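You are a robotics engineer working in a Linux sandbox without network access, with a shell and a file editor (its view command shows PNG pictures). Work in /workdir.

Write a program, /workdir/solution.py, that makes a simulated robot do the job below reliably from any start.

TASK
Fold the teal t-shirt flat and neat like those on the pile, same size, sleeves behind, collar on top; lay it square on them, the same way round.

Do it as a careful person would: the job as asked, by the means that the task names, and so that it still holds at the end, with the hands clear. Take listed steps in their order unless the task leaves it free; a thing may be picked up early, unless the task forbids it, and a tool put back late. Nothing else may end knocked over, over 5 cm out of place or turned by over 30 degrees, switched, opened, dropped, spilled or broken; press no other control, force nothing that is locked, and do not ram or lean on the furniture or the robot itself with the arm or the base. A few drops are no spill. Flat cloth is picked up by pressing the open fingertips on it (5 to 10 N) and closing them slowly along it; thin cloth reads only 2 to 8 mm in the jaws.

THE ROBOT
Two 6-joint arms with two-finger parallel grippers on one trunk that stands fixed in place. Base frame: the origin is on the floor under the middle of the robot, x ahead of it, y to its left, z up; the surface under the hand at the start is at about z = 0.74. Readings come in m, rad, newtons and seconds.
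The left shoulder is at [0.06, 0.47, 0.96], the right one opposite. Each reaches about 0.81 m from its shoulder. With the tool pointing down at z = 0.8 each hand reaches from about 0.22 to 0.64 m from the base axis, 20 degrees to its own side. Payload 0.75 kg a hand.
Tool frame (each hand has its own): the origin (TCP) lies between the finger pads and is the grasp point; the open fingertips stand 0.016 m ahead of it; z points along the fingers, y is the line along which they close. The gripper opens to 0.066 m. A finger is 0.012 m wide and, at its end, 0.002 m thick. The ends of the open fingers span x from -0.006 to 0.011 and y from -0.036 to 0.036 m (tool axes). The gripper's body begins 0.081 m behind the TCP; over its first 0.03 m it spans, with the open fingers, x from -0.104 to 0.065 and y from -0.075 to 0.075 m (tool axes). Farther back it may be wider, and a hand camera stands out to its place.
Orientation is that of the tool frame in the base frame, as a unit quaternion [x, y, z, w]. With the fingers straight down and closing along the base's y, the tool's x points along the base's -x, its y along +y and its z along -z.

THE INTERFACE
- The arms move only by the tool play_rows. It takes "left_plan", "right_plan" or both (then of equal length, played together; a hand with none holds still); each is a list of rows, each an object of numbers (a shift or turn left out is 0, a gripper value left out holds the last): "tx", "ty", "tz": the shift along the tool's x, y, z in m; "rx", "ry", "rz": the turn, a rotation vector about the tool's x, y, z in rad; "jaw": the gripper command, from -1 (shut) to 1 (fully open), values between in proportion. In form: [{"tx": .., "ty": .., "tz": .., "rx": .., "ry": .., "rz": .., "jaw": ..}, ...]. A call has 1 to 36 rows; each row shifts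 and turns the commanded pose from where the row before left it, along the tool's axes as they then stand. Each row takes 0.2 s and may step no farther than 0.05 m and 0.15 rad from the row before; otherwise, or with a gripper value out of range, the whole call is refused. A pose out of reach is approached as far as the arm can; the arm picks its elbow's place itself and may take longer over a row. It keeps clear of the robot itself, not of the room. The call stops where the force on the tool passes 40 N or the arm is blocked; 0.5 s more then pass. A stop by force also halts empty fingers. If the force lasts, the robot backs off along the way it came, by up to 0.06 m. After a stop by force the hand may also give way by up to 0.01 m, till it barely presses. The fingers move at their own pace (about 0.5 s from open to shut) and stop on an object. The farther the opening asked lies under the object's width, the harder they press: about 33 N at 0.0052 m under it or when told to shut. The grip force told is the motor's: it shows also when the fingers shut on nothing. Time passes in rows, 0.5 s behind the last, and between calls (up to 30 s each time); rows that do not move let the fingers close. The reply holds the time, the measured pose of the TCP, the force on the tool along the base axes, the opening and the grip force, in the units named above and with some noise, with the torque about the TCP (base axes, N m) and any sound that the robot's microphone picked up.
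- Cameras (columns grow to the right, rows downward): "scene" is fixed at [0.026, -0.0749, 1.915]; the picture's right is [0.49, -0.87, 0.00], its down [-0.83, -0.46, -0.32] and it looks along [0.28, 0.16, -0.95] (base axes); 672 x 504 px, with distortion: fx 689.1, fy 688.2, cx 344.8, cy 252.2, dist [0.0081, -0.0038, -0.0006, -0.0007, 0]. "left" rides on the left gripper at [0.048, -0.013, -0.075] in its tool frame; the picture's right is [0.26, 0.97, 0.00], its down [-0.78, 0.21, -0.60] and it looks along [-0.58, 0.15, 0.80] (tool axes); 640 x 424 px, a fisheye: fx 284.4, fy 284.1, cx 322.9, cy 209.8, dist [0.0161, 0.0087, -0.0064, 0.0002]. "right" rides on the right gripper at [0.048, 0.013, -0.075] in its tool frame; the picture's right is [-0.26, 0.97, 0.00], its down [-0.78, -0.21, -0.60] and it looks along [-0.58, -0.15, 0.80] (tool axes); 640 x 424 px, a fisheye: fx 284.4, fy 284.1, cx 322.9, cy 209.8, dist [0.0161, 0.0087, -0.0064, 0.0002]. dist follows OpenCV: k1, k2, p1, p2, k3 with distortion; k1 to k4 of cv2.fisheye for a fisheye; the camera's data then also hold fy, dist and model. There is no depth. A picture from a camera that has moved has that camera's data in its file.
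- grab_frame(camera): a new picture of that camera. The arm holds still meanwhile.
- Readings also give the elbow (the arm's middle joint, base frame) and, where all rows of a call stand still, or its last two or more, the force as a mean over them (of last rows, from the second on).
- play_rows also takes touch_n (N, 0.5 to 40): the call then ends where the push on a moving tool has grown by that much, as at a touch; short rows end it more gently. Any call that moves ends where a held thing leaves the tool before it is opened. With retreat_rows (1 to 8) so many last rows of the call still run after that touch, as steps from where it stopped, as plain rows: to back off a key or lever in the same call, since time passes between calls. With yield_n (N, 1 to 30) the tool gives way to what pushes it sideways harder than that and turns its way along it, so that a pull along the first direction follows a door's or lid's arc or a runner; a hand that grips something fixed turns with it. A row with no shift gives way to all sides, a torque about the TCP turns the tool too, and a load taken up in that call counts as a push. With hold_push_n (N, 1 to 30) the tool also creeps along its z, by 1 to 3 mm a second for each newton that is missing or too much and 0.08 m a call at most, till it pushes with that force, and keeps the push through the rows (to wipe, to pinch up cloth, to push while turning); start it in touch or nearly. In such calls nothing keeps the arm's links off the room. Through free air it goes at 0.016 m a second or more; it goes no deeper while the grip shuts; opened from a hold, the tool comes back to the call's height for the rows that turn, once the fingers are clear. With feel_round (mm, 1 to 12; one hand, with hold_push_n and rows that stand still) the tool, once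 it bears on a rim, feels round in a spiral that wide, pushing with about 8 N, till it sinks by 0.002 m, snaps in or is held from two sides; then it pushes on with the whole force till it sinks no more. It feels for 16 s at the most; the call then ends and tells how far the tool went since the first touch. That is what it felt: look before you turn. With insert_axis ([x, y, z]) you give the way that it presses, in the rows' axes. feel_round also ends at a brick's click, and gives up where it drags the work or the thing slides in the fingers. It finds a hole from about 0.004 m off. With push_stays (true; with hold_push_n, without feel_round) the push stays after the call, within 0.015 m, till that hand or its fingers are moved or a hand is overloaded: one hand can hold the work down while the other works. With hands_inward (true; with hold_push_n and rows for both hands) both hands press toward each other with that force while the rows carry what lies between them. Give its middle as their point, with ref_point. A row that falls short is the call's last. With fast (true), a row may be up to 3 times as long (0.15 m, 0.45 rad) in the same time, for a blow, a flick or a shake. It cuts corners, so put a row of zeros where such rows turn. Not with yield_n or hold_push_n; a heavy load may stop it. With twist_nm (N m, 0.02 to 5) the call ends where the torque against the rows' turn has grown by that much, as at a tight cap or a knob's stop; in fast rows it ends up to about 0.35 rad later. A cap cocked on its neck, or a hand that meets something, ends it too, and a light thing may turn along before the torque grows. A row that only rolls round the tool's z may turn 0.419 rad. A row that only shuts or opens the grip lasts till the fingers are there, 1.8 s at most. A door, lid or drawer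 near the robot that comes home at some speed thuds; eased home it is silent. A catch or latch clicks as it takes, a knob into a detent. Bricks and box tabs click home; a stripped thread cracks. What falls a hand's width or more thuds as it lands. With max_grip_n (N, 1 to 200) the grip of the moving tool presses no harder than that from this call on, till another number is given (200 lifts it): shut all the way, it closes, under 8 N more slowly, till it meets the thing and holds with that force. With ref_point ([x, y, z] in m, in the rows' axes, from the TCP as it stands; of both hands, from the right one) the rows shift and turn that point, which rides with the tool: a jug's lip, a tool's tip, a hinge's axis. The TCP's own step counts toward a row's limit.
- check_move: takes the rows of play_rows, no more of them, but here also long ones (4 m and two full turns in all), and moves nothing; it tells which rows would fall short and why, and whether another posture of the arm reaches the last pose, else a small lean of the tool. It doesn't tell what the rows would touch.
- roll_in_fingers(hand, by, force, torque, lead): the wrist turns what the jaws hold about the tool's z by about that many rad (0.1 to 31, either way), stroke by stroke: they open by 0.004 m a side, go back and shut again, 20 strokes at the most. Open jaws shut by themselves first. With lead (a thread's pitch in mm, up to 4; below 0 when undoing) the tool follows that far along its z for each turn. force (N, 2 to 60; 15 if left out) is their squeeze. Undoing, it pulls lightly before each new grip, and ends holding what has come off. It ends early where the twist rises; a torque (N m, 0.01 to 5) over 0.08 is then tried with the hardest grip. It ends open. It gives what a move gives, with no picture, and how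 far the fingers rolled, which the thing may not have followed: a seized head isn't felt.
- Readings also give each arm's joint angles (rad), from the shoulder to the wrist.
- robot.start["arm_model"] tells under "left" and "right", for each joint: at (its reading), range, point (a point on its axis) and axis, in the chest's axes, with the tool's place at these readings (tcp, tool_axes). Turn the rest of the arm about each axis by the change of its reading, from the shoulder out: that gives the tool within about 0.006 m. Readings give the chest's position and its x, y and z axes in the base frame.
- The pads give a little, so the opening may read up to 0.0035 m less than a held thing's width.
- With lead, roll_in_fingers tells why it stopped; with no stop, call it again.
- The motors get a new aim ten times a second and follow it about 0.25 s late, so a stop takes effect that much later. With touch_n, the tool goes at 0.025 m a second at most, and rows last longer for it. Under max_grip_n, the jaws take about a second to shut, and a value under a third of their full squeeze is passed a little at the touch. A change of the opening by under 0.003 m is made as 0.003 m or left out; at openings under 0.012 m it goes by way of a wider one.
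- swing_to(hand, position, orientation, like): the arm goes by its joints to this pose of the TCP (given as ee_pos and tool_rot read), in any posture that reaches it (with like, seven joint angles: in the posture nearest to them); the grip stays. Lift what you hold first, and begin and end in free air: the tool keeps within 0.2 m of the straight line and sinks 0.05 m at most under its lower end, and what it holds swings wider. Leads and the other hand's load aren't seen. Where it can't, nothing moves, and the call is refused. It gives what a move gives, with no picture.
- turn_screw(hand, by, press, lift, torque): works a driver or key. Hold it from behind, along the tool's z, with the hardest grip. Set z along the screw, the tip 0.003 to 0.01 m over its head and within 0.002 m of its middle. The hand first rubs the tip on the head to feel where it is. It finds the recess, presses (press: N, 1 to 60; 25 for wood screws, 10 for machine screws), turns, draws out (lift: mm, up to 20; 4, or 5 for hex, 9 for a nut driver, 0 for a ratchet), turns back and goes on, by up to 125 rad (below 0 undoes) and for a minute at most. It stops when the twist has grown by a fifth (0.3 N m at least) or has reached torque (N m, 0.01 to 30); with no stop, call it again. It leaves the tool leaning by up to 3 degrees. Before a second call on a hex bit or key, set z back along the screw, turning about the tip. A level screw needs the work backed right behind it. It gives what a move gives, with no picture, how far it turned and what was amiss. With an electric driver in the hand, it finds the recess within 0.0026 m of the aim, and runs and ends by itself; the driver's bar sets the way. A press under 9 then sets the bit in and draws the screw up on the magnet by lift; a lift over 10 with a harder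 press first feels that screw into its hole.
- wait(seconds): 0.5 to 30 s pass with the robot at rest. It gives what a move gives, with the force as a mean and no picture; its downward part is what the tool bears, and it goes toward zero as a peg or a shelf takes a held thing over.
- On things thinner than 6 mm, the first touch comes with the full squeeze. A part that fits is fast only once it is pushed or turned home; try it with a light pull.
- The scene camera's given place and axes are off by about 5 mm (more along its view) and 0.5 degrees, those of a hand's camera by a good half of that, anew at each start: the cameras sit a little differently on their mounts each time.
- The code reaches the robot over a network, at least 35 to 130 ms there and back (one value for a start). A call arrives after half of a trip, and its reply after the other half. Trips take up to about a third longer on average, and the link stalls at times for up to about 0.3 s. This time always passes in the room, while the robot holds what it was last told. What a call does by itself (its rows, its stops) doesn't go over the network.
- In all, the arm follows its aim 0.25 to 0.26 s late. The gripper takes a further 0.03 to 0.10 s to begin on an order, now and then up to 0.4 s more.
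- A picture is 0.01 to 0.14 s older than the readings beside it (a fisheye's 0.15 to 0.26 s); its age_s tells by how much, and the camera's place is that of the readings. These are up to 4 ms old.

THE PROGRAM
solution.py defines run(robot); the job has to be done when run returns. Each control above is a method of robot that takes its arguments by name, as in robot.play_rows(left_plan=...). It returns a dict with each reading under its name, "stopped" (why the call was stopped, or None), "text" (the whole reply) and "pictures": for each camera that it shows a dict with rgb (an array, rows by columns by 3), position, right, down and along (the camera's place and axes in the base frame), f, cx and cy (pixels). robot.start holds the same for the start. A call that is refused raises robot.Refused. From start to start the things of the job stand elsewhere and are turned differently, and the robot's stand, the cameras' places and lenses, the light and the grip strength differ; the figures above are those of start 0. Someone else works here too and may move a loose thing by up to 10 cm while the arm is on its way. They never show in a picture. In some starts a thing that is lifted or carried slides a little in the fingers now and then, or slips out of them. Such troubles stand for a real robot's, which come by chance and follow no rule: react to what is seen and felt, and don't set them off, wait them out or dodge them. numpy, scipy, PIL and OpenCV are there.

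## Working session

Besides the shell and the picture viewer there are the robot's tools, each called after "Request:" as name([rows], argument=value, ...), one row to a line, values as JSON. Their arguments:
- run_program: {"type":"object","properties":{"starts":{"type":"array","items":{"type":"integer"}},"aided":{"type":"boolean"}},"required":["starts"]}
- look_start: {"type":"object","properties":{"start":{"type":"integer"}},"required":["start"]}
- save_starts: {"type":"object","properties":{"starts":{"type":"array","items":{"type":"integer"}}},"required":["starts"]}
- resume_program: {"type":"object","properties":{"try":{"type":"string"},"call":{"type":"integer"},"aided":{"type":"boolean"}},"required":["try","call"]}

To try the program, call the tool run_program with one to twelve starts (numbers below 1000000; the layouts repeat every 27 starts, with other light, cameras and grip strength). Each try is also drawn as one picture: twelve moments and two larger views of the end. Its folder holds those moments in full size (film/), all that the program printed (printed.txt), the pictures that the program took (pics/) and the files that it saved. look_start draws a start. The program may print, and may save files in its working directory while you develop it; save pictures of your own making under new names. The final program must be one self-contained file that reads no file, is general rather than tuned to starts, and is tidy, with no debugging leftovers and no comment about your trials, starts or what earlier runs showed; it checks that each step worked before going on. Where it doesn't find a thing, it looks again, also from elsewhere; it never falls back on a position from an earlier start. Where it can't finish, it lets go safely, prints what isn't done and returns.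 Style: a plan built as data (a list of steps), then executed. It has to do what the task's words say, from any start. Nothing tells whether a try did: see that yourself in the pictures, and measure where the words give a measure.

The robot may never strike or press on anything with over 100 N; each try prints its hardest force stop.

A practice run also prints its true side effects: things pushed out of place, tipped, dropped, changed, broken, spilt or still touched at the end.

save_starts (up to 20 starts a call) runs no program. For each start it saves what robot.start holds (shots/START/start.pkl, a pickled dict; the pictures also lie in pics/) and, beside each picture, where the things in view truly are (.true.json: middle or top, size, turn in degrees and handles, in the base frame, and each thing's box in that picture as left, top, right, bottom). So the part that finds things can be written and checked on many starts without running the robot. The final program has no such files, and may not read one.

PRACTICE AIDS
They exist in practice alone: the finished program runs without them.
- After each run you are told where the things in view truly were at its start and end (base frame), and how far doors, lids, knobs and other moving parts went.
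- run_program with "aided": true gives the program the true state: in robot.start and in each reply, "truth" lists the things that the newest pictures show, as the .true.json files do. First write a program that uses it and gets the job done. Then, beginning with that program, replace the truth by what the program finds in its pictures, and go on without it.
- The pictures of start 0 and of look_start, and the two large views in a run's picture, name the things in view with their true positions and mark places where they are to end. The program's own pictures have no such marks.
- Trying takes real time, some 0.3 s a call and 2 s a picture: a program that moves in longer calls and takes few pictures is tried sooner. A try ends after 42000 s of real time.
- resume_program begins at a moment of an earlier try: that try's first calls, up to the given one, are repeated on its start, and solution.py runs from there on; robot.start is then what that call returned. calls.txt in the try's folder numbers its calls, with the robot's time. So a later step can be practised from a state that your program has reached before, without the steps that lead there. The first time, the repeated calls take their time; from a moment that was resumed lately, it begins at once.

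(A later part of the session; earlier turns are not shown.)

```bash
cd /workdir/dev; sed -n 1,420p job.py
```

```text
# ---------------------------------------------------------------- the job

HALF_WIDTH = 0.075      # from the shirt's middle line to the fold of a side
HALF_FOLD = 0.185       # from the hem to the fold across the shirt
LENGTH = SHIRT[:, 0].max()
HEM_X = 0.305           # the hem lies here while the sides are folded,
ASIDE = 0.035           # this far off the robot's middle, for both hands to reach;
NEAR_HEM_X = 0.25       # and here when the shoulders are taken
PACKET_X = 0.6          # the middle of the folded shirt lies here while the pile is before it
GAP = 0.055             # between the two
PUSH_DEPTH = 0.073      # from the pile's middle to fingertips that push its side
SIDEWAYS = 84 * DEG     # square to a folded shirt's side, which tapers
ROOM = 0.3              # the folding needs the table this far to each side
CUFF_GRIP, CORNER_GRIP = (0.2605, 0.197), (0.02, 0.1145)
STROKES = ([(0.275, 0.035), (0.262, 0.125), (0.215, 0.215)], [(0.04, 0.035), (0.03, 0.16)])   # over sleeve and corner
FIRM = 0.0017           # thinner than this, the jaws hold no more than the very edge
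# Looks at the open shirt that calibrate the arms: place on the shirt, height, heading, tilt.
SURVEY = ([((0.12, 0.06), 0.24, 0, 0), ((0.24, 0.08), 0.22, -80, 0)],
          [((0.26, 0.16), 0.10, 0, 0), ((0.33, 0.05), 0.10, -35, 30), ((0.27, 0.15), 0.12, -130, 0),
           ((0.06, 0.10), 0.12, -90, 0), ((0.02, -0.09), 0.09, -60, 25), ((0.2, 0.15), 0.14, 40, 0)])


class Job:
    """What is known of the shirt and the pile, and the steps that work on them."""

    def __init__(self, robot):
        self.rig = Rig(robot)
        self.shirt = None       # its numbers, as shirt_shape takes them
        self.aim = None         # the numbers that the present step is to give it
        self.pile = None        # frame of the pile's top shirt
        self.home = None        # where the pile lay before it was first moved
        self.laid = None        # frame of the shirt in that of the pile, once it lies on it
        self.pile_hand = None   # the hand on the pile's side
        self.lifted = set()     # the sides of the shirt that have been lifted

    @property
    def frame(self):
        return Frame(*self.shirt[:3])

    @property
    def pile_top(self):
        return PILE_HEIGHT if self.laid is None else STACK_HEIGHT

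    def width_at(self, u):
        return {h: np.interp(u, (0, 0.335), self.shirt[WIDTHS[h]]) for h in HANDS}

    def middle(self):
        """The frame in the middle of the shirt, once its sides are folded."""
        u = (self.shirt[BEGIN] + LENGTH) / 2
        width = self.width_at(u)
        return Frame(*self.frame.to_base((u, (width["left"] - width["right"]) / 2)), self.frame.heading)

    # ---- seeing

    def off_pile(self, points):
        return outside_by(self.pile.to_base(FOLDED), points)[0]

    def shirt_edges(self, views):
        """Points on the table where these pictures show an edge of cloth that is not the pile's."""
        flat, high = edge_points(views), edge_points(views, base=PILE_EDGE)
        u, v = self.frame.to_own(flat).T
        doubled = (u < 0.33) & (np.where(v > 0, *(self.shirt[WIDTHS[h]][0] for h in HANDS)) < 0.2)
        points = np.where(doubled[:, None], edge_points(views, 0.022 if self.shirt[BEGIN] > 0 else 0.012), flat)
        return points[(np.minimum(self.off_pile(flat), self.off_pile(high)) > 0.015) & (np.hypot(u - 0.18, v) < 0.42)]

    def shift_at(self, spot, points, radius, leeway):
        """How far the outline around a spot lies from its measured place, and how many points say so."""
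        outline = shirt_shape(self.shirt) - spot
        shift, met = fit_shape(lambda n: Frame(*(spot + n[:2]), n[2]).to_base(outline), np.zeros(3),
                               (leeway, leeway, 0.03), points[np.linalg.norm(points - spot, axis=1) < radius], radius / 4)
        return shift[:2], met.sum()

    def follow(self, expected, leeway, lying):
        """While the hands hold the shirt, find its place from the part that lies flat."""
        self.rig.trim(HANDS)
        self.shirt[:3] = expected.numbers()
        points = self.shirt_edges([self.rig.look(camera) for camera in ("scene", *HANDS)])
        points = points[lying(*expected.to_own(points).T)]
        self.shirt[:3], met = fit_shape(lambda n: shirt_shape(np.r_[n, self.shirt[3:]]), self.shirt[:3], leeway, points)
        say('follow', show(self.frame), show(expected), met.sum(), len(points))  # DEV
        return self.frame

    def measure(self, *shapes, tidy=True):
        """Look at the shirt from both sides and from above, and fit the best of the shapes it may have."""
        tag('look')  # DEV
        self.shirt = shapes[0].copy()
        middle = self.frame.to_base((max(0.2, (self.shirt[BEGIN] + LENGTH) / 2), 0))
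        views = [self.rig.view_from(h, middle + (0, SIDE[h] * 0.07), 0.22, -SIDE[h] * 80 * DEG) for h in HANDS]
        self.rig.park()
        points = self.shirt_edges(views + [self.rig.look("scene")])
        shifts = [(0, 0), (0.07, 0), (-0.07, 0), (0, 0.07), (0, -0.07)]
        self.shirt, met = fit_shirt([shape + np.r_[shift, np.zeros(6)] for shape in shapes for shift in shifts], points)
        stray = np.sum(outside_by(shirt_shape(self.shirt), points)[0] > 0.025)
        say('found', show(self.frame), (self.shirt[3:] * 1000).round(0), met.sum(), len(points), 'stray', stray)  # DEV
        if met.sum() < 50 or tidy and stray > 0.15 * met.sum():
            raise Trouble("the shirt does not have the shape it should have")

    def find_folded(self, near, top):
        """The frame of the folded shirt that lies on top around a place."""
        tag('pile')  # DEV
        for heading, aside in ((70, 0), (-70, -0.1), (40, 0.1)):
            views = [self.rig.view_from(self.pile_hand, near + (0, aside), top + 0.18, a * DEG) for a in (0, heading)]
            found = fit_folded(views, near, TABLE + top)
            if found is not None:
                say('folded', show(found))  # DEV
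                return found
        raise Trouble("the pile was not found")

    def pile_drift(self, views):
        """How far the print on top of the pile is seen from its place; None where it does not show."""
        disc = patch_near(views, "yellow", self.pile.to_base(DISC), TABLE + self.pile_top, 0.12, 2e-4)
        say('disc', disc is not None and self.pile.to_own(disc) - DISC)  # DEV
        return None if disc is None else np.linalg.norm(self.pile.to_own(disc) - DISC)

    def find_pile(self, near):
        if self.laid is None:
            self.pile = self.find_folded(near, PILE_HEIGHT)
        else:
            shirt = self.find_folded(near, STACK_HEIGHT)
            heading = shirt.heading - self.laid.heading
            self.pile = Frame(*Frame(*shirt.origin, heading).to_base(-self.laid.origin), heading)

    # ---- touching

    def go(self, goals, speed=0.15):
        if not self.rig.move(goals, speed):
            raise Trouble("a move was cut short")

    def hover(self, goals):
        """Bring the open hands over their goals and take their pictures."""
        tag('over')  # DEV
        self.go({h: changed(drawn_back(p, 0.085), opening=FULL_OPENING) for h, p in goals.items()})
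        views = [self.rig.look(h) for h in goals]
        self.rig.trim(goals)
        return views

    def hover_over_shirt(self, goals):
        """Hover, and see that the shirt, and the pile if next to it, still lie as measured; gives the shirt's edges."""
        views = self.hover(goals)
        if self.pile.lies_at(self.before_shirt(), 0.05, np.pi) and (self.pile_drift(views) or 0) > 0.035:
            raise Trouble("the pile is not where it was")
        points = self.shirt_edges(views)
        shift, met = self.shift_at(np.mean([p[XY] for p in goals.values()], 0), points, 0.25, 0.03)
        still = np.sum(np.abs(outside_by(shirt_shape(self.shirt), points)[0]) < 0.008)
        say('hover', still, met, len(points), (shift * 1000).round(1))  # DEV
        if still < max(12, 0.7 * met):
            raise Trouble("the shirt is not where it was")
        return points

    def hover_by_pile(self, hand, goal):
        """Hover, and see from the print, or else from the edge, that the pile still lies as measured."""
        views = self.hover({hand: goal})
        drift, edge = self.pile_drift(views), edge_points(views, base=TABLE + self.pile_top - 0.01)
        if drift is None and len(edge) > 10:
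            drift = np.median(np.abs(self.off_pile(edge)))
        say('drift', drift, len(edge))  # DEV
        if drift is None or drift > 0.035:
            raise Trouble("the pile is not where it was")

    def press(self, goals, force):
        rig = self.rig
        self.go({h: drawn_back(p, 0.034) for h, p in goals.items()}, 0.1)
        rig.trim(goals)
        tag('down')  # DEV
        self.go({h: drawn_back(p, 0.008) for h, p in goals.items()}, 0.05)
        self.go({h: [p, changed(p, push=force)] for h, p in goals.items()}, 0.013)
        self.go({h: changed(rig.at[h], height=min(rig.at[h][Z], rig.measured(h)[Z])) for h in goals}, 0.03)

    def shove(self, paths, force):
        """Press at the first pose of each path and slide what lies there along the rest."""
        rig = self.rig
        self.press({h: path[0] for h, path in paths.items()}, force)
        tag('shove')  # DEV
        self.go({h: [changed(p, height=rig.at[h][Z], push=force) for p in path[1:]] for h, path in paths.items()}, 0.07)
        self.go({h: [changed(rig.at[h], xy=2 * rig.at[h][XY] - rig.measured(h)[XY])] * 3 + [changed(rig.at[h], push=0)]
                 for h in paths}, 0.04)
        self.withdraw(paths)

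    def pinch(self, grips, force, thickness, tilt=0.0, roll=3 * DEG, lead=0.0):
        """Take edges of the shirt: one fingertip presses on it and the other slides in from the table.
        Each grip is: the place on the cloth, the way out over the edge, the hand's heading, its opening."""
        rig = self.rig

        def hand_pose(hand, wider=0.0):
            _, out, heading, opening = grips[hand]
            lean = unit(heading) * tilt - unit(out) * roll
            p = pose(inner[hand] + unit(out) * opening / 2, thickness, heading, lean, opening + wider)
            return rig.leaned(hand, p, heading, 0.015)

        def closing(hand):
            wide, out = rig.at[hand], unit(grips[hand][1])
            shut = changed(wide, xy=wide[XY] - out * (wide[OPENING] / 2 + lead), opening=0,
                           height=wide[Z] - np.sin(roll) * wide[OPENING] / 2)
            return [wide + (shut - wide) * f for f in np.linspace(0, 1 - 0.013 / wide[OPENING], 5)[1:]] + [shut] * 3

        inner = {h: grip[0] for h, grip in grips.items()}
        points = self.hover_over_shirt({h: hand_pose(h) for h in grips})
        inner = {h: spot + self.shift_at(spot, points, 0.06, 0.003)[0] for h, spot in inner.items()}
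        weak = list(grips)
        for wider in (0.0, 0.006, 0.012):
            if wider:
                tag('again')  # DEV
                self.go({h: changed(rig.at[h], push=0, height=thickness + 0.008) for h in weak}, 0.05)
                self.go({h: changed(hand_pose(h, wider), height=thickness + 0.008) for h in weak}, 0.05)
            self.press({h: hand_pose(h, wider) for h in weak}, force)
            tag('close')  # DEV
            rig.play({h: closing(h) for h in weak})
            weak = [h for h in grips if not rig.holds(h) or rig.width(h) < FIRM]
            if not weak:
                break
        if not self.holding():
            raise Trouble("a hand did not get the cloth")

    def holding(self):
        return all(self.rig.holds(hand) for hand in HANDS)

    def carry(self, paths, speed, onward=1.0, back=None):
        """Carry the cloth with both hands. If it slips beyond some share of the way, the other hand
        finishes alone; before that it puts the cloth back, by the poses given or else the way it came."""
        rig = self.rig

        def follow(poses):
            return rig.move({h: [rig.leaned(h, p, spare=0.015) for p in poses[h]] for h in HANDS}, speed)

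        start = dict(rig.at)
        if follow(paths) and self.holding():
            return
        reached = np.argmin([np.linalg.norm((p - rig.at["left"])[:3]) for p in paths["left"]])
        if reached >= onward * len(paths["left"]):
            follow({h: path[reached:] for h, path in paths.items()})
            return
        follow(back(rig.at) if back else {h: path[:reached][::-1] + [start[h]] for h, path in paths.items()})
        raise Trouble("the cloth slipped from a hand")

    def release(self, ways, opening, rise):
        """Open the hands and stroke the edges that they held down flat, each along its own way."""
        rig, paths = self.rig, {}
        tag('open')  # DEV
        for hand, way in ways.items():
            held = rig.at[hand]
            opened = changed(held, xy=held[XY] + way / np.linalg.norm(way) * 0.01, opening=opening)
            stroked = changed(opened, xy=opened[XY] + way, height=held[Z] + rise)
            paths[hand] = [rig.leaned(hand, p, spare=0.01) for p in (opened, opened, stroked)]
        rig.move(paths, 0.05)
        self.withdraw(ways)

    def withdraw(self, hands):
        tag('up')  # DEV
        paths = {}
        for hand in hands:
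            p = changed(self.rig.at[hand], push=0)
            lifted = [changed(p, xy=p[XY] - p[LEAN] * back, height=p[Z] + up) for back, up in ((0.01, 0.035), (0.04, 0.11))]
            paths[hand] = [self.rig.leaned(hand, q, spare=0.01) for q in lifted]
        self.rig.move(paths)

    def let_go(self):
        """Open the hands where they are, and take them away."""
        rig = self.rig
        low = [h for h in HANDS if rig.at[h][OPENING] < 0.01 or rig.at[h][Z] < 0.08]
        if low:
            try:
                rig.move({h: changed(rig.at[h], push=0, height=rig.at[h][Z] + 0.004) for h in low})
                rig.move({h: changed(rig.at[h], opening=max(0.03, rig.at[h][OPENING])) for h in low})
                self.withdraw(low)
            except (Trouble, rig.robot.Refused):
                rig.back_off(low)
        rig.park()
        rig.trim(HANDS)

    def look_again(self):
        """Find out how things lie after a step went wrong."""
        if self.pile is not None:
            self.find_pile(self.pile.origin)
            if self.laid is None:
                self.measure(*[shape for shape in (self.shirt, self.aim) if shape is not None], tidy=False)

    def slide_shirt(self, spots, stops, headings, force):
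        """Press on spots of the shirt and slide it so that its middle runs through these frames."""
        rig, start = self.rig, self.middle() if len(spots) == 1 else self.frame
        way = stages(start, stops)
        height = 0.006 if self.shirt[BEGIN] > 0 else 0.003
        paths = {h: [pose(now.to_base(spot), height, now.heading + headings[h]) for now in way] for h, spot in spots.items()}
        paths = {h: [rig.leaned(h, p, p[HEADING]) for p in path] for h, path in paths.items()}
        self.aim = np.r_[stops[-1].to_base(start.to_own(self.shirt[:2])), stops[-1].heading, self.shirt[3:]]
        self.hover_over_shirt({h: path[0] for h, path in paths.items()})
        self.shove(paths, force)
        self.measure(self.aim)

    def slide_pile(self, goal, within, via=None):
        """Press on the middle of the pile and slide it to a goal. It turns only while it is on its way."""
        rig, hand = self.rig, self.pile_hand
        for _ in range(3):
            start = self.pile
            if start.lies_at(goal, *within):
                return
            if via is None or start.lies_at(goal, 0.08, np.pi):
                detour = max(0, abs(goal.heading - start.heading) / 3 - np.linalg.norm(goal.origin - start.origin))
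                via = (start.origin + goal.origin) / 2 + (0, SIDE[hand] * min(detour, 0.05))
            legs = [np.linalg.norm(via - end.origin) for end in (start, goal)]
            way = stages(start, [Frame(*via, start.toward(goal, legs[0] / sum(legs)).heading), goal])
            path = [pose(now.origin, PILE_HEIGHT + (-0.003 if self.laid is None else 0.008),
                         now.heading - SIDE[hand] * 10 * DEG) for now in way]
            path = [rig.leaned(hand, p, p[HEADING]) for p in path]
            self.hover_by_pile(hand, changed(path[0], height=self.pile_top))
            self.home = self.home or self.pile
            self.shove({hand: path}, 6.0)
            self.pile, via = goal, None
            self.find_pile(goal.origin)
            pprobe(self, 'pile')  # DEV
        if not self.pile.lies_at(goal, within[0] + 0.01, within[1] + 4 * DEG):
            raise Trouble("the pile does not slide into place")

    def behind(self, hand, frame, gap=0.0, aside=0.0):
        """A hand's pose with its fingertips on the table at the side of the pile, to push it outward."""
        facing = Frame(*frame.origin, frame.heading + SIDE[self.pile_hand] * SIDEWAYS)
        return pose(facing.to_base((-PUSH_DEPTH - gap, aside)), 0.0,
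                    facing.heading - np.pi * SIDE[hand] * (hand == self.pile_hand), facing.axes[0] * 26 * DEG)

    def pushes(self, hand, start, lengths, bends, spare):
        """The pushes with which a hand can steer the pile outward like a cart, each in two arcs:
        the frames that the pile passes, and a cost for the bends."""
        if self.rig.spare_reach(hand, self.behind(hand, start, 0.028)) < spare:
            return
        for length, *arcs in itertools.product(lengths, bends, bends):
            frames, step = [start], length / 8
            for turned in np.repeat(arcs, 4) * step:
                ahead = unit(SIDE[self.pile_hand] * SIDEWAYS + turned / 2) * step
                frames.append(Frame(*frames[-1].to_base(ahead), frames[-1].heading + turned))
            if self.rig.spare_reach(hand, self.behind(hand, frames[-1])) > spare:
                yield frames, 0.0013 * (abs(arcs[0] + arcs[1]) / 2 + abs(arcs[0] - arcs[1]))

    def best_push(self, start, goal, spare):
        """How far from a goal the best push of the pile's own hand leaves it, and the frames of that push."""
        lengths = np.linalg.norm(goal.origin - start.origin) * np.array([0.85, 1.02])
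        pushes = self.pushes(self.pile_hand, start, lengths, np.linspace(-7, 7, 9), spare)
        return min(((frames[-1].off(goal) + cost, frames) for frames, cost in pushes),
                   key=lambda push: push[0], default=(np.inf, None))

    def push_pile(self, hand, frames):
        """Push the pile through these frames by its lowest shirt, off centre as a bend needs, and find it again."""
        rig, start, end = self.rig, frames[0], frames[-1]
        aside = -0.003 * (end.heading - start.heading) / np.linalg.norm(end.origin - start.origin)
        path = [self.behind(hand, start, 0.028, aside)] + [self.behind(hand, frame, 0.0, aside) for frame in frames]
        path = [rig.leaned(hand, p, p[HEADING], 0.01) for p in path]
        self.go({OTHER[hand]: rig.parked(OTHER[hand])})
        self.hover_by_pile(hand, rig.leaned(hand, changed(path[0], height=0.02), path[0][HEADING], 0.05))
        tag('push')  # DEV
        self.go({hand: drawn_back(path[0], 0.014)}, 0.08)
        self.go({hand: path[:2]}, 0.02)
        self.go({hand: path[2:] + [changed(path[-1], xy=path[-1][XY] - 0.04 * path[-1][LEAN], height=0.02)]}, 0.06)
        self.withdraw([hand])
        self.pile = end
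        say('pushed', hand, show(frames[0]), show(frames[len(frames) // 2]), show(self.pile))  # DEV
        self.find_pile(end.origin)
        pprobe(self, 'pile')  # DEV

    # ---- the steps

    def survey(self):
        """Find the open shirt, calibrate the arms and cameras on it, and find the pile."""
        rig = self.rig
        tag('survey')  # DEV
        rig.park()
        guesses = [np.r_[x, y, a, UNFOLDED] for x in (0.22, 0.32) for y in (-0.12, 0, 0.12) for a in (-0.2, 0.2)]
        views = [rig.look("scene")]
        shirt, met = fit_shirt(guesses, edge_points(views))
        if met.sum() < 60:
            views += [rig.view_from(h, (0.42, SIDE[h] * 0.1), 0.24, 0.0) for h in HANDS]
            shirt, met = fit_shirt(guesses, edge_points(views))
        if met.sum() < 60:
            raise Trouble("the open shirt was not found")
        frame = Frame(*shirt[:3])
        for stage in SURVEY:
            for hand in HANDS:
                views += [rig.view_from(hand, frame.to_base((u, SIDE[hand] * v)), height,
                                        SIDE[hand] * heading * DEG, tilt * DEG)
                          for (u, v), height, heading, tilt in stage]
            rig.park()
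            frame, miss = calibrate(rig, views, frame)
        self.shirt, around = np.r_[frame.numbers(), UNFOLDED], [rig.look(c) for c in ("scene", *HANDS)]
        moved = fit_shirt([self.shirt], edge_points(around[:1]))[0] - self.shirt
        say('calibrated', show(frame), miss, moved[:3])  # DEV
        if miss > 0.0015 or np.linalg.norm(moved[:2]) > 0.005:
            raise Trouble("the pictures of the shirt do not agree")
        near = other_cloth(around, self.shirt)
        if near is None:
            around += [rig.view_from(h, (0.55, SIDE[h] * 0.45), 0.24, 0.0) for h in HANDS]
            near = other_cloth(around, self.shirt)
        if near is None:
            raise Trouble("the pile was not found")
        self.pile_hand = "left" if near[1] > 0 else "right"
        self.find_pile(near)
        rig.park()

    def make_room(self):
        """Slide the pile aside if it lies where the shirt is to be folded."""
        side = SIDE[self.pile_hand]
        lacking = ROOM - (side * self.pile.to_base(FOLDED)[:, 1]).min()
        if lacking > 0.012:
            self.slide_pile(Frame(*(self.pile.origin + (0, side * lacking)), self.pile.heading), (0.012, 15 * DEG))
            self.rig.park()

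    def straighten(self, side, within):
        """Slide the shirt with both hands to where this side of it can be taken."""
        goal = Frame(HEM_X, -SIDE[side] * ASIDE, 0)
        between = (0.2, 0) if self.is_open(OTHER[side]) else (0.24, SIDE[side] * 0.05)
        for _ in range(3):
            if self.frame.lies_at(goal, within, 5 * within):
                return
            self.slide_shirt({h: np.add(between, (0, SIDE[h] * 0.095)) for h in HANDS}, [goal],
                             {h: -SIDE[h] * 35 * DEG for h in HANDS}, 5.0)
        if not self.frame.lies_at(goal, 0.025, 7 * DEG):
            raise Trouble("the shirt does not slide into place")

    def is_open(self, side):
        return self.width_at(0)[side] > 0.2

    def is_folded(self, side):
```

```bash
cd /workdir/dev; sed -n 420,700p job.py; cat devlib.py; cat e31.py e33.py var.sh build.py
```

```text
    def is_folded(self, side):
        return np.abs(self.shirt[WIDTHS[side]] - HALF_WIDTH).max() < 0.025

    def brush_out(self, side):
        """Hold the shirt with one hand, and with the other brush a side that has dropped out flat again."""
        rig, frame, holder = self.rig, self.frame, OTHER[side]

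        def over(hand, u, v):
            heading = frame.heading - SIDE[hand] * 60 * DEG
            p = pose(frame.to_base((u, SIDE[side] * v)), V.get('brush', 0.003), heading, unit(heading) * 31 * DEG, 0.05)
            return rig.leaned(hand, p, heading)

        for stroke in STROKES:
            path = [over(side, u, v) for u, v in stroke]
            hold = over(holder, stroke[0][0], -0.062)
            self.hover_over_shirt({side: path[0], holder: hold})
            self.press({holder: hold}, 6.0)
            tag('brush')  # DEV
            self.go({side: path[0]}, 0.05)
            self.go({side: path[1:]}, 0.06)
            self.withdraw(HANDS)
            rig.look('scene'); rig.look(side)  # DEV
        self.aim = self.shirt.copy()
        self.aim[WIDTHS[side]] = UNFOLDED[:2]
        self.measure(self.aim)

    def fold_side(self, by_pile, cuff_slack, within):
        """Take a cuff and the hem's corner, and fold that side over the shirt's back."""
        side = self.pile_hand if by_pile else OTHER[self.pile_hand]
        if side in self.lifted and not self.is_folded(side):
            self.brush_out(side)
        if self.is_open(side):
            self.straighten(side, within)
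            self.turn_side_over(side, cuff_slack)
        if not self.is_folded(side):
            raise Trouble(f"the {side} side is not folded to the pile's width")

    def turn_side_over(self, side, cuff_slack):
        rig, frame, sign, cuff, corner = self.rig, self.frame, SIDE[side], side, OTHER[side]
        spots = {cuff: np.multiply(CUFF_GRIP, (1, sign)), corner: np.multiply(CORNER_GRIP, (1, sign))}
        headings = {cuff: -sign * 2 * DEG, corner: sign * 45 * DEG}
        openings, slack, arch = {cuff: 0.03, corner: 0.04}, {cuff: cuff_slack, corner: 0.007}, {cuff: 0.8, corner: 1.1}
        self.pinch({h: (frame.to_base(spots[h]), frame.heading + headings[h] + sign * np.pi / 2,
                        frame.heading + headings[h], openings[h]) for h in HANDS},
                   force=6.0, thickness=0.002, lead=-0.002)

        goal = Frame(HEM_X, sign * ASIDE, 0)
        self.lifted.add(side)
        tag('drag')  # DEV
        self.carry({h: [changed(rig.at[h], xy=now.to_base(spots[h]), height=0.014, push=0, heading=now.heading + headings[h])
                        for now in stages(frame, [goal])] for h in HANDS}, 0.08, back=lambda at: {h: [at[h]] for h in HANDS})
        now = self.follow(goal, (0.01, 0.01, 0.05), lambda u, v: sign * v < 0.04)
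        self.aim = self.shirt.copy()
        self.aim[WIDTHS[side]] = HALF_WIDTH

        arcs = {h: [] for h in HANDS}
        for hand in HANDS:
            start, (u, v), hinge = rig.at[hand], spots[hand], sign * (HALF_WIDTH + slack[hand])
            for share in np.arange(1, 13) / 12:
                p = changed(start, xy=now.to_base((u, hinge + (v - hinge) * np.cos(np.pi * share))),
                            height=arch[hand] * abs(v - hinge) * np.sin(np.pi * share) + 0.012 + 0.004 * share,
                            lean=start[LEAN] * (1 - share))
                if hand == corner:
                    p[HEADING] -= sign * 70 * DEG * share
                    p[LEAN] += unit(now.heading + sign * 70 * DEG) * 35 * DEG * share
                arcs[hand].append(p)
        tag('arc')  # DEV
        self.carry(arcs, 0.12, 0.55)
        self.release({cuff: -sign * now.axes[1] * 0.02, corner: -sign * now.axes[1] * 0.001}, 0.022, 0.004)
        probe(self, 'open')  # DEV
        self.measure(self.aim)

    def fold_in_half(self):
        """Take the shoulders with both hands and lay them on the hem."""
        if self.shirt[BEGIN] < 0:
            hand, goal = OTHER[self.pile_hand], Frame(NEAR_HEM_X + LENGTH / 2 - 0.005, 0, 0)
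            for _ in range(2):
                if not self.middle().lies_at(goal, 0.018, 6 * DEG):
                    self.slide_shirt({hand: (-0.02, 0)}, [goal], {hand: 0.0}, 5.0)
            self.turn_shoulders_over()
        if abs(self.shirt[BEGIN] - HALF_FOLD) > 0.025:
            raise Trouble("the shirt is not folded to the pile's length")

    def turn_shoulders_over(self):
        rig, frame, width = self.rig, self.frame, self.width_at(0.33)
        grip, lands, top, low, splay, back = 0.305, 0.021, 0.155, 0.042, 22 * DEG, 20 * DEG
        low, back = V.get('low', low), V.get('back', back)  # DEV
        self.pinch({h: (frame.to_base((grip, SIDE[h] * (width[h] - 0.028))), frame.heading + SIDE[h] * splay,
                        frame.heading + SIDE[h] * (splay - np.pi / 2), 0.054) for h in HANDS},
                   force=5.0, thickness=0.003, tilt=25 * DEG, lead=0.006)
        across = {h: frame.to_own(rig.measured(h)[XY])[1] + SIDE[h] * 0.003 for h in HANDS}

        def held(hand, place, height, share):
            """The hands lean apart so that their bodies keep clear, and turn over with the cloth."""
            heading = place.heading + SIDE[hand] * (splay * (1 - 2 * share) - np.pi / 2)
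            lean = unit(heading) * 31 * DEG + place.axes[0] * back * share ** 2
            return pose(place.to_base((0, across[hand])), height, heading, lean, 0)

        above = Frame(*frame.to_base((grip, 0)), frame.heading)

        def laid_back(at):
            drawn = Frame(*frame.to_base((grip + 0.07 * (at["left"][Z] / top) ** 2, 0)), frame.heading)
            return {h: [held(h, above, at[h][Z], 0), held(h, drawn, 0.02, 0)] for h in HANDS}

        tag('lift')  # DEV
        self.carry({h: [held(h, above, 0.015, 0), held(h, above, top, 0.3)] for h in HANDS}, 0.1, back=laid_back)
        now = self.follow(Frame(*frame.to_base((0.08, 0)), frame.heading), (0.04, 0.005, 0.02),
                          lambda u, v: (u < 0.12) & (np.abs(v) < 0.14))
        probe(self, 'lift')  # DEV
        hem = self.width_at(0)
        goal = Frame(*now.to_base((lands, (hem["left"] - hem["right"] - width["left"] + width["right"]) / 2)), now.heading)
        self.aim = np.r_[goal.to_base((grip, 0)), goal.heading + SIDE[self.pile_hand] * np.pi,
                         self.shirt[WIDTHS["right"]], self.shirt[WIDTHS["left"]], HALF_FOLD]
        tag('lay')  # DEV
        self.carry({h: [held(h, above.toward(goal, np.sin(a)), low + (top - low) * np.cos(a), 0.3 + 0.7 * np.sin(a))
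                        for a in np.linspace(0, 90, 9)[1:] * DEG] for h in HANDS}, 0.1, 0.4, laid_back)
        self.release({h: unit(now.heading + SIDE[h] * (np.pi - splay)) * 0.02 for h in HANDS}, 0.03, 0.0)
        self.measure(self.aim)
        probe(self, 'half')  # DEV

    def turn_round(self):
        """Turn the folded shirt so that its collar lies away from the robot, and slide it out."""
        hand = OTHER[self.pile_hand]
        goal = Frame(PACKET_X, SIDE[hand] * 0.01, 0)
        for _ in range(3):
            if self.middle().lies_at(goal, 0.02, 7 * DEG):
                probe(self, 'round')  # DEV
                return
            heading = self.frame.heading
            turning = [Frame(0.45, SIDE[hand] * 0.08, a) for a in (heading, 0)] if abs(heading) > 30 * DEG else []
            self.slide_shirt({hand: (0, 0)}, turning + [goal], {hand: -SIDE[hand] * 25 * DEG}, 5.0)
        raise Trouble("the folded shirt does not slide into place")

    def before_shirt(self):
        """The place for the pile in line with the folded shirt, between it and the robot."""
        shirt = self.middle()
        return Frame(*shirt.to_base((FOLDED[0, 0] - GAP - (LENGTH - self.shirt[BEGIN]) / 2, 0)), shirt.heading)

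    def fetch_pile(self):
        """Draw the pile in front of the folded shirt."""
        self.find_pile(self.pile.origin)
        goal = self.before_shirt()
        say('goal', show(goal))  # DEV
        self.slide_pile(goal, (0.014, 5 * DEG), goal.origin + (0, SIDE[self.pile_hand] * 0.22))
        self.rig.park()

    def trailing_offset(self):
        """How far to the left of the pile's middle the far end of the held shirt lies."""
        sides = []
        for hand in HANDS:
            u, v = self.pile.to_own(edge_points([self.rig.look(hand)], base=TABLE + PILE_HEIGHT + 0.012)).T
            out = SIDE[hand] * v[(u > 0.03) & (u < 0.12)]
            sides.append(out[(out > 0.04) & (out < 0.14)])
        say('trailing', [(len(s), len(s) and round(np.percentile(s, 75) * 1000)) for s in sides])  # DEV
        return (np.percentile(sides[0], 75) - np.percentile(sides[1], 75)) / 2 if min(map(len, sides)) > 5 else 0.0

    def lay_on_pile(self):
        """Take the fold with both hands, lift it until the collar end just brushes the pile, and lay the shirt down."""
        if not self.pile.lies_at(self.before_shirt(), 0.025, 9 * DEG):
            self.fetch_pile()
        pile, middle, tilt, inset, apart = self.pile, self.middle(), 16 * DEG, 0.019, 0.054
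        grip = inset - (LENGTH - self.shirt[BEGIN]) / 2
        self.pinch({h: (middle.to_base((grip, SIDE[h] * apart)), middle.heading + np.pi,
                        middle.heading + SIDE[h] * np.pi / 2, inset + 0.016) for h in HANDS},
                   force=6.0, thickness=0.004, tilt=-tilt, roll=5 * DEG, lead=0.002)

        def held(place, steps, aside=0.0, skew=0.0):
            frames = [(Frame(*place.to_base((u, aside)), place.heading + skew), height) for u, height in steps]
            return {h: [pose(f.to_base((0, SIDE[h] * apart)), PILE_HEIGHT + height, f.heading + SIDE[h] * np.pi / 2,
                             -SIDE[h] * f.axes[1] * tilt, 0) for f, height in frames] for h in HANDS}

        tag('lift')  # DEV
        self.carry(held(middle, [(grip, -0.02), (grip - 0.01, 0.04)]), 0.1)
        self.rig.trim(HANDS)
        tag('lay')  # DEV
        top = inset - 2 * grip - 0.02
        self.carry(held(pile, [(0.125, 0.08), (0.105, top - 0.017), (0.08, top), (0.05, top), (0.025, top - 0.014),
                               (0.0, 0.1), (grip + 0.036, 0.062)]), 0.05, 0.0)
        aside = skew = 0.0
        for steps in ([(grip + 0.014, 0.042)], [(grip + 0.004, 0.034), (grip, 0.018)]):
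            pprobe(self, 'held')  # DEV
            offset = np.clip(self.trailing_offset(), -0.02, 0.02)
            aside, skew = aside - 0.2 * offset, skew - 7.0 * offset
            self.carry(held(pile, steps, aside, skew), 0.022, 0.0)
        self.trailing_offset(); pprobe(self, 'held')  # DEV
        self.release({h: -pile.axes[0] * 0.015 for h in HANDS}, 0.026, 0.004)
        self.laid = Frame(0, 0, 0)

    def check_stack(self):
        """See that the shirt lies on the pile, the same way round, and that the two have one outline."""
        pile, shirt = self.pile, self.find_folded(self.pile.origin, STACK_HEIGHT)
        self.laid = Frame(*pile.to_own(shirt.origin), shirt.heading - pile.heading)
        view = self.rig.view_from(self.pile_hand, pile.origin, 0.24, pile.heading)
        outline = pile.to_own(edge_points([view], STACK_HEIGHT - 0.01))
        outline = outline[np.abs(outline).max(1) < 0.2]
        if len(outline) < 30:
            raise Trouble("the outline of the pile does not show")
        size = np.ptp(np.percentile(outline, (2, 98), axis=0), axis=0)
        say('laid', show(self.laid), size)  # DEV
        pprobe(self, 'laid')  # DEV
        if not shirt.lies_at(pile, 0.028, 14 * DEG) or np.any(size > PILE_SIZE + 0.035):
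            raise Trouble("the shirt does not lie square on the pile")

    def return_pile(self):
        """Push the pile back to where it lay: with the far hand until the near one can get behind it."""
        hand, far, home = self.pile_hand, OTHER[self.pile_hand], self.home or self.pile
        for _ in range(6):
            if self.pile.lies_at(home, 0.022, 12 * DEG):
                break
            out = SIDE[hand] * self.pile.origin[1]
            if out < 0.13:
                pushes = self.pushes(far, self.pile, np.array([0.19, 0.22, 0.25]) - out, np.linspace(-5, 5, 7), 0.0)
                left_over, frames = min(((self.best_push(f[-1], home, 0.01)[0] + cost, f) for f, cost in pushes),
                                        key=lambda push: push[0], default=(np.inf, None))
            else:
                left_over, frames = self.best_push(self.pile, home, -0.025)
            if left_over > self.pile.off(home):
                break
            self.push_pile(far if out < 0.13 else hand, frames[:5] if out >= 0.13 and self.pile.off(home) > 0.2 else frames)
        self.slide_pile(home, (0.034, 22 * DEG))
        tag('end'); [self.rig.view_from(self.pile_hand, self.pile.origin, 0.24, self.pile.heading + a * DEG) for a in (0, -70, 70)]; pprobe(self, 'laid')  # DEV
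        self.rig.park()


# ---------------------------------------------------------------- the plan

PLAN = [
    ("find the shirt and the pile", Job.survey, {}),
    ("make room for the folding", Job.make_room, {}),
    ("fold the side by the pile", Job.fold_side, {"by_pile": True, "cuff_slack": 0.016, "within": 0.014}),
    ("fold the other side", Job.fold_side, {"by_pile": False, "cuff_slack": 0.010, "within": 0.025}),
    ("fold the shirt in half", Job.fold_in_half, {}),
    ("turn it the pile's way round", Job.turn_round, {}),
    ("bring the pile up to it", Job.fetch_pile, {}),
    ("lay it on the pile", Job.lay_on_pile, {}),
    ("have it lie square", Job.check_stack, {}),
    ("put the pile back in its place", Job.return_pile, {}),
]
ATTEMPTS = 3


def carry_out(job, name, action, arguments):
    """Do one step; where it goes wrong, let go, look again and repeat it. Tells whether it was done."""
    for attempt in range(ATTEMPTS):
        say('=====', name, attempt)  # DEV
        try:
            if attempt:
                job.let_go()
                job.look_again()
            job.aim = None
            action(job, **arguments)
            save(job, action.__name__ + str(arguments.get('by_pile', '')))  # DEV
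            return True
        except (Trouble, job.rig.robot.Refused) as trouble:
            print(f"Trying to {name}: {trouble}.")
            say('TROUBLE', trouble)  # DEV
    return False


def run(robot):
    job, undone = Job(robot), list(PLAN)
    variant(robot)  # DEV
    while undone and carry_out(job, *undone[0]):
        undone.pop(0)
    if not undone:
        print("The shirt lies folded on the pile.")
        return
    carry_out(job, "let go", Job.let_go, {})
    if carry_out(job, *PLAN[-1]):
        undone.pop()
    carry_out(job, "let go", Job.let_go, {})
    print("Not done: " + ("; ".join(name for name, _, _ in undone) or "nothing") + ".")

import time, pickle, os, sys
np.set_printoptions(precision=3, suppress=True, linewidth=220)
T0=time.time(); TAG=['']; NP=[0]; LOGF=open('log.txt','w',buffering=1)
def say(*a): print(*a,file=LOGF)
def _note(s,hands,short):
    L=s.reading
    for h in hands:
        m=s.measured(h); d=m-s.at[h]
        say(f"{TAG[0]:8s} t={L['clock']:.0f}/{time.time()-T0:.0f} {h[0]} xy={m[:2]} h={m[2]*1000:.1f} a={np.degrees(m[3:6]).round(0)} d={(d[:3]*1000).round(1)} F={L[h+'_contact_force']} w={m[6]*1000:.1f} g={L[h+'_grip_force']:.0f}")
    extra=[l for l in L['text'].split('\n') if not l.startswith(('left_','right_','clock','chest','pictures','truth','left joints','right joints','stops so'))]
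    if extra: say('     |',' | '.join(extra)[:400])
def _keep(s,view):
    NP[0]+=1; view.tag=TAG[0]; view.at={h:s.at[h].copy() for h in HANDS}
    pickle.dump(view.__dict__,open(f'v{NP[0]:03d}_{TAG[0]}_{view.name}.pkl','wb'))
Rig.note=_note; Rig.keep=_keep
def tag(t): TAG[0]=t
def truth(rig,name=''):
    r=rig.robot.grab_frame(camera='scene')
    v=View('scene',r['pictures']['scene']); v.position,v.axes=rig.place(v); tag(name); rig.keep(v)
    for t in r.get('truth',[]):
        if t['name']=='teal t-shirt':
            say('   TRUTH',name,{k:v for k,v in t.items() if k not in('box','name','corners')})
            o=np.array(t['own_corners']); h=(o[0]+o[1])/2; d=np.array(t['neck'])-h; say('   TRUE FRAME',h[:2],np.degrees(np.arctan2(d[1],d[0])).round(1))
            return t
def which(robot):
    p=np.array(robot.start['pictures']['scene']['position'])
    return min(STARTS,key=lambda i:np.linalg.norm(p-STARTS[i]))
def snap(rig,name,**more):
    """state for resuming"""
    pickle.dump(dict(errors=rig.errors,mount=rig.mount,command=rig.command,at=rig.at,chain={h:c.__dict__ for h,c in rig.chain.items()},clock=rig.reading['clock'],**more),open(f'snap_{name}.pkl','wb'))
    say('SNAP',name,rig.reading['clock'])
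def show(f): return f'({f.origin[0]:.3f},{f.origin[1]:.3f},{np.degrees(f.heading):.1f})'
def restore(robot):
    import base64
    S=pickle.loads(base64.b64decode(SNAP)); rig=Rig.__new__(Rig); rig.robot=robot
    rig.errors,rig.mount,rig.command,rig.at=S['errors'],S['mount'],S['command'],S['at']; rig.chain={}
    for h,d in S['chain'].items(): rig.chain[h]=Chain.__new__(Chain); rig.chain[h].__dict__=d
    rig.reading=robot.wait(seconds=0.5)
    return rig,S
PEEK={"hang","lay","laid"}; TRIES=1
def peek(job,name,cams):
    if name in PEEK:
        t=TAG[0]; tag(name)
        for c in cams: job.rig.look(c)
        tag(t)
def watch(job,k):
    rig=job.rig; t=TAG[0]; tag('watch')
    if k==0: rig.move({'left':pose((0.42,0.27),0.10,-90*DEG,unit(-90*DEG)*45*DEG)})
    else: rig.move({'left':rig.leaned('left',pose((0.36,max(-0.1,job.pile.origin[1]+0.3)),0.12,-80*DEG,unit(-70*DEG)*50*DEG))})
    tag(t)
def save(job,name):
    snap(job.rig,name,shirt=job.shirt,pile=job.pile and job.pile.numbers(),carrier=job.pile_hand,home=job.home and job.home.numbers(),laid=job.laid and job.laid.numbers())
def load_job(robot):
    job=Job.__new__(Job); job.rig,S=restore(robot); job.shirt=S['shirt']; job.pile=Frame(*S['pile']); job.pile_hand=S['carrier']; job.aim=None; job.lifted=set()
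    job.home,job.laid=(Frame(*S[k]) if S.get(k) is not None else None for k in ('home','laid'))
    return job
def execute(job,plan):
    import traceback
    for name,step,kw in plan:
        for attempt in range(TRIES):
            say('=====',name,attempt,kw)
            try:
                if attempt: job.look_again()
                job.aim=None; step(job,**kw); break
            except (Trouble,job.rig.robot.Refused) as e:
                say('TROUBLE',e); print('TROUBLE',name,e); job.let_go()
            except Exception:
                say(traceback.format_exc()); raise
        else: return
        save(job,name)

def probe(job,name):
    r=job.rig.robot.grab_frame(camera='scene')
    for t in r.get('truth',[]):
        if t['name']=='teal t-shirt':
            P=np.array(t['own_corners']+[t['neck']]); Q=np.c_[job.frame.to_own(P[:,:2]),P[:,2]-0.74]
            say('PROBE',name,' '.join('(%d,%d,%d)'%tuple(q*1000) for q in Q),'top',round((t['top_z']-0.74)*1000))

def pprobe(job,name):
    r=job.rig.robot.grab_frame(camera='right'); T=r.get('truth',[])
    ps=[t for t in T if t['name'].startswith('folded')]
    F=job.pile
    if ps:
        t=max(ps,key=lambda t:t['centre'][2]); F=Frame(*t['centre'][:2],np.radians(t['yaw']+90))
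    low=' '.join('low(%d,%d,%d)'%(*(F.to_own(t['centre'][:2])*1000),t['yaw']+90-np.degrees(F.heading)) for t in sorted(ps,key=lambda t:t['centre'][2])[:-1])
    for t in T:
        if t['name']=='teal t-shirt':
            P=np.array(t['own_corners']+[t['neck'],t['centre']]); Q=np.c_[F.to_own(P[:,:2]),P[:,2]-0.78]
            say('PPROBE',name,show(F),low,' '.join('(%d,%d,%d)'%tuple(q*1000) for q in Q),'top',round((t['top_z']-0.78)*1000))



V={}
def variant(robot): pass


V={}
def run(robot):
    job=load_job(robot); V.update(VAR)
    job.lifted=set(VAR.get('lifted',()))
    if VAR.get('home'): job.home=Frame(*VAR['home'][:2],VAR['home'][2]*DEG)
    for name,action,kw in PLAN[VAR.get('first',7):VAR.get('last',99)]:
        if not carry_out(job,name,action,kw): break
#!/bin/bash
# var.sh eN.py snap 'dict(...)'
cd /workdir/dev && python3 build.py core.py rig.py devlib.py job.py $1 $2 && echo "VAR=$3" >> /workdir/solution.py && python3 -c "import ast;ast.parse(open('/workdir/solution.py').read())"
import sys,glob,pickle,os,base64
st={}
for d in glob.glob('/workdir/shots/*'):
    st[int(os.path.basename(d))]=[round(float(x),4) for x in pickle.load(open(d+'/start.pkl','rb'))['pictures']['scene']['position']]
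fs=[f for f in sys.argv[1:] if f.endswith('.py')]; sn=[f for f in sys.argv[1:] if f.endswith('.pkl')]
open('/workdir/solution.py','w').write(''.join(open('/workdir/dev/'+f).read() for f in fs)+f'\nSTARTS={st}\n'+(f'SNAP={base64.b64encode(open(sn[0],"rb").read())}\n' if sn else ''))
```

```bash
cd /workdir/runs; ls -d 063*; cat ../dev/endv.py ../dev/big.py ../dev/lk.py; python3 ../dev/big.py 063_start273 063_start291
```

```text
063_start270
063_start271
063_start273
063_start274
063_start277
063_start279
063_start282
063_start284
063_start288
063_start291
063_start292
063_start296
"""endv.py which dirs: top views of the end in the true pile frame (which: indices like 012)"""
exec(open('/workdir/dev/pl.py').read().replace("open('core","open('/workdir/dev/core").replace("open('rig","open('/workdir/dev/rig").split("if __name__")[0])
ims=[]; N=6
for d in sys.argv[2:]:
    l=[x for x in open(d+'/log.txt') if x.startswith('PPROBE laid')]
    if not l: continue
    x,y,a=eval(l[-1].split()[2]); F=Frame(x,y,np.radians(a)); fs=sorted(glob.glob(d+'/v*_end_right.pkl'))[-3:] or sorted(glob.glob(d+'/v*_mid_right.pkl'))[-3:]
    for k in sys.argv[1]:
        im=rect(lv(fs[int(k)]),F,0.797,res=0.00085)[:294,:294].copy(); P=((0.125-FOLDED[:,::-1])/0.00085).astype(np.int32); cv2.polylines(im,[P],True,(0,0,255),1); cv2.putText(im,d.split('/')[-1],(3,14),0,0.5,(0,0,255)); ims.append(im)
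while len(ims)%N: ims.append(ims[0]*0)
cv2.imwrite('/workdir/pics/e.png',np.vstack([np.hstack(ims[i:i+N]) for i in range(0,len(ims),N)]))
"""big.py dirs: the largest deviations and forces by step and tag"""
import sys,re,numpy as np,collections
D=collections.defaultdict(list)
for d in sys.argv[1:]:
    for l in open(d+'/log.txt'):
        if l.startswith('====='): step=l.split()[1]
        m=re.match(r'(\S+)\s+t=\S+ ([lr]) .* d=\[([^]]*)\] F=\[([^]]*)\]',l)
        if m: D[step,m[1],m[2]].append((np.linalg.norm([float(x) for x in m[3].split()][:2]),np.linalg.norm(eval(m[4])),d.split('start')[1]))
        if l.startswith('     |'): print(d,step,l[:200].strip())
for k,v in D.items():
    a=max(v); b=max(v,key=lambda x:x[1])
    if a[0]>12 or b[1]>17: print(k,'d=%.0f (%s) F=%.0f (%s)'%(a[0],a[2],b[1],b[2]))
"""lk.py STEP CAM crop z dirs: ortho view of the last look picture of a step"""
import sys,glob,os,subprocess,pickle,re
step,cam,crop,z,cols=sys.argv[1:6]; fs=[]
for d in sys.argv[6:]:
    s=f'{d}/snap_{step}.pkl'
    if not os.path.exists(s): continue
    clock=pickle.load(open(s,'rb'))['clock']
    n=0
    for l in open(d+'/calls.txt'):
        w=l.split()
        if len(w)>3 and w[0].isdigit() and float(w[1])<=clock+0.6 and w[3]=='grab_frame': n+=1
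    c=[f for f in sorted(glob.glob(f'{d}/v*_look_{cam}.pkl')) if os.path.getmtime(f)<=os.path.getmtime(s)+1e9]
    L=open(d+'/log.txt').read(); k=L[:L.index('SNAP '+step)].count('\nfound'); fs.append(c[k-1]+':o')
subprocess.run(['python3','/workdir/dev/vm.py',cols,'crop='+crop,'z='+z]+fs)
063_start273 bring | stopped in row 1 (right hand): the force on the tool passed its limit at 40 N (the readings are from after the stop); the commanded pose is now the measured one
063_start273 bring | stopped in row 2 (right hand): the force on the tool passed its limit at 40 N (the readings are from after the stop); the commanded pose is now the measured one
063_start291 bring | stopped in row 6 (right hand): the force on the tool passed its limit at 40 N (the readings are from after the stop); the commanded pose is now the measured one
('fold', 'down', 'r') d=4 (273) F=20 (291)
('fold', 'shove', 'l') d=17 (291) F=13 (273)
('fold', 'shove', 'r') d=18 (273) F=14 (291)
('fold', 'close', 'r') d=10 (273) F=18 (291)
('bring', 'down', 'r') d=3 (273) F=17 (273)
('bring', 'shove', 'r') d=392 (273) F=17 (291)
('lay', 'close', 'r') d=9 (273) F=19 (291)
```

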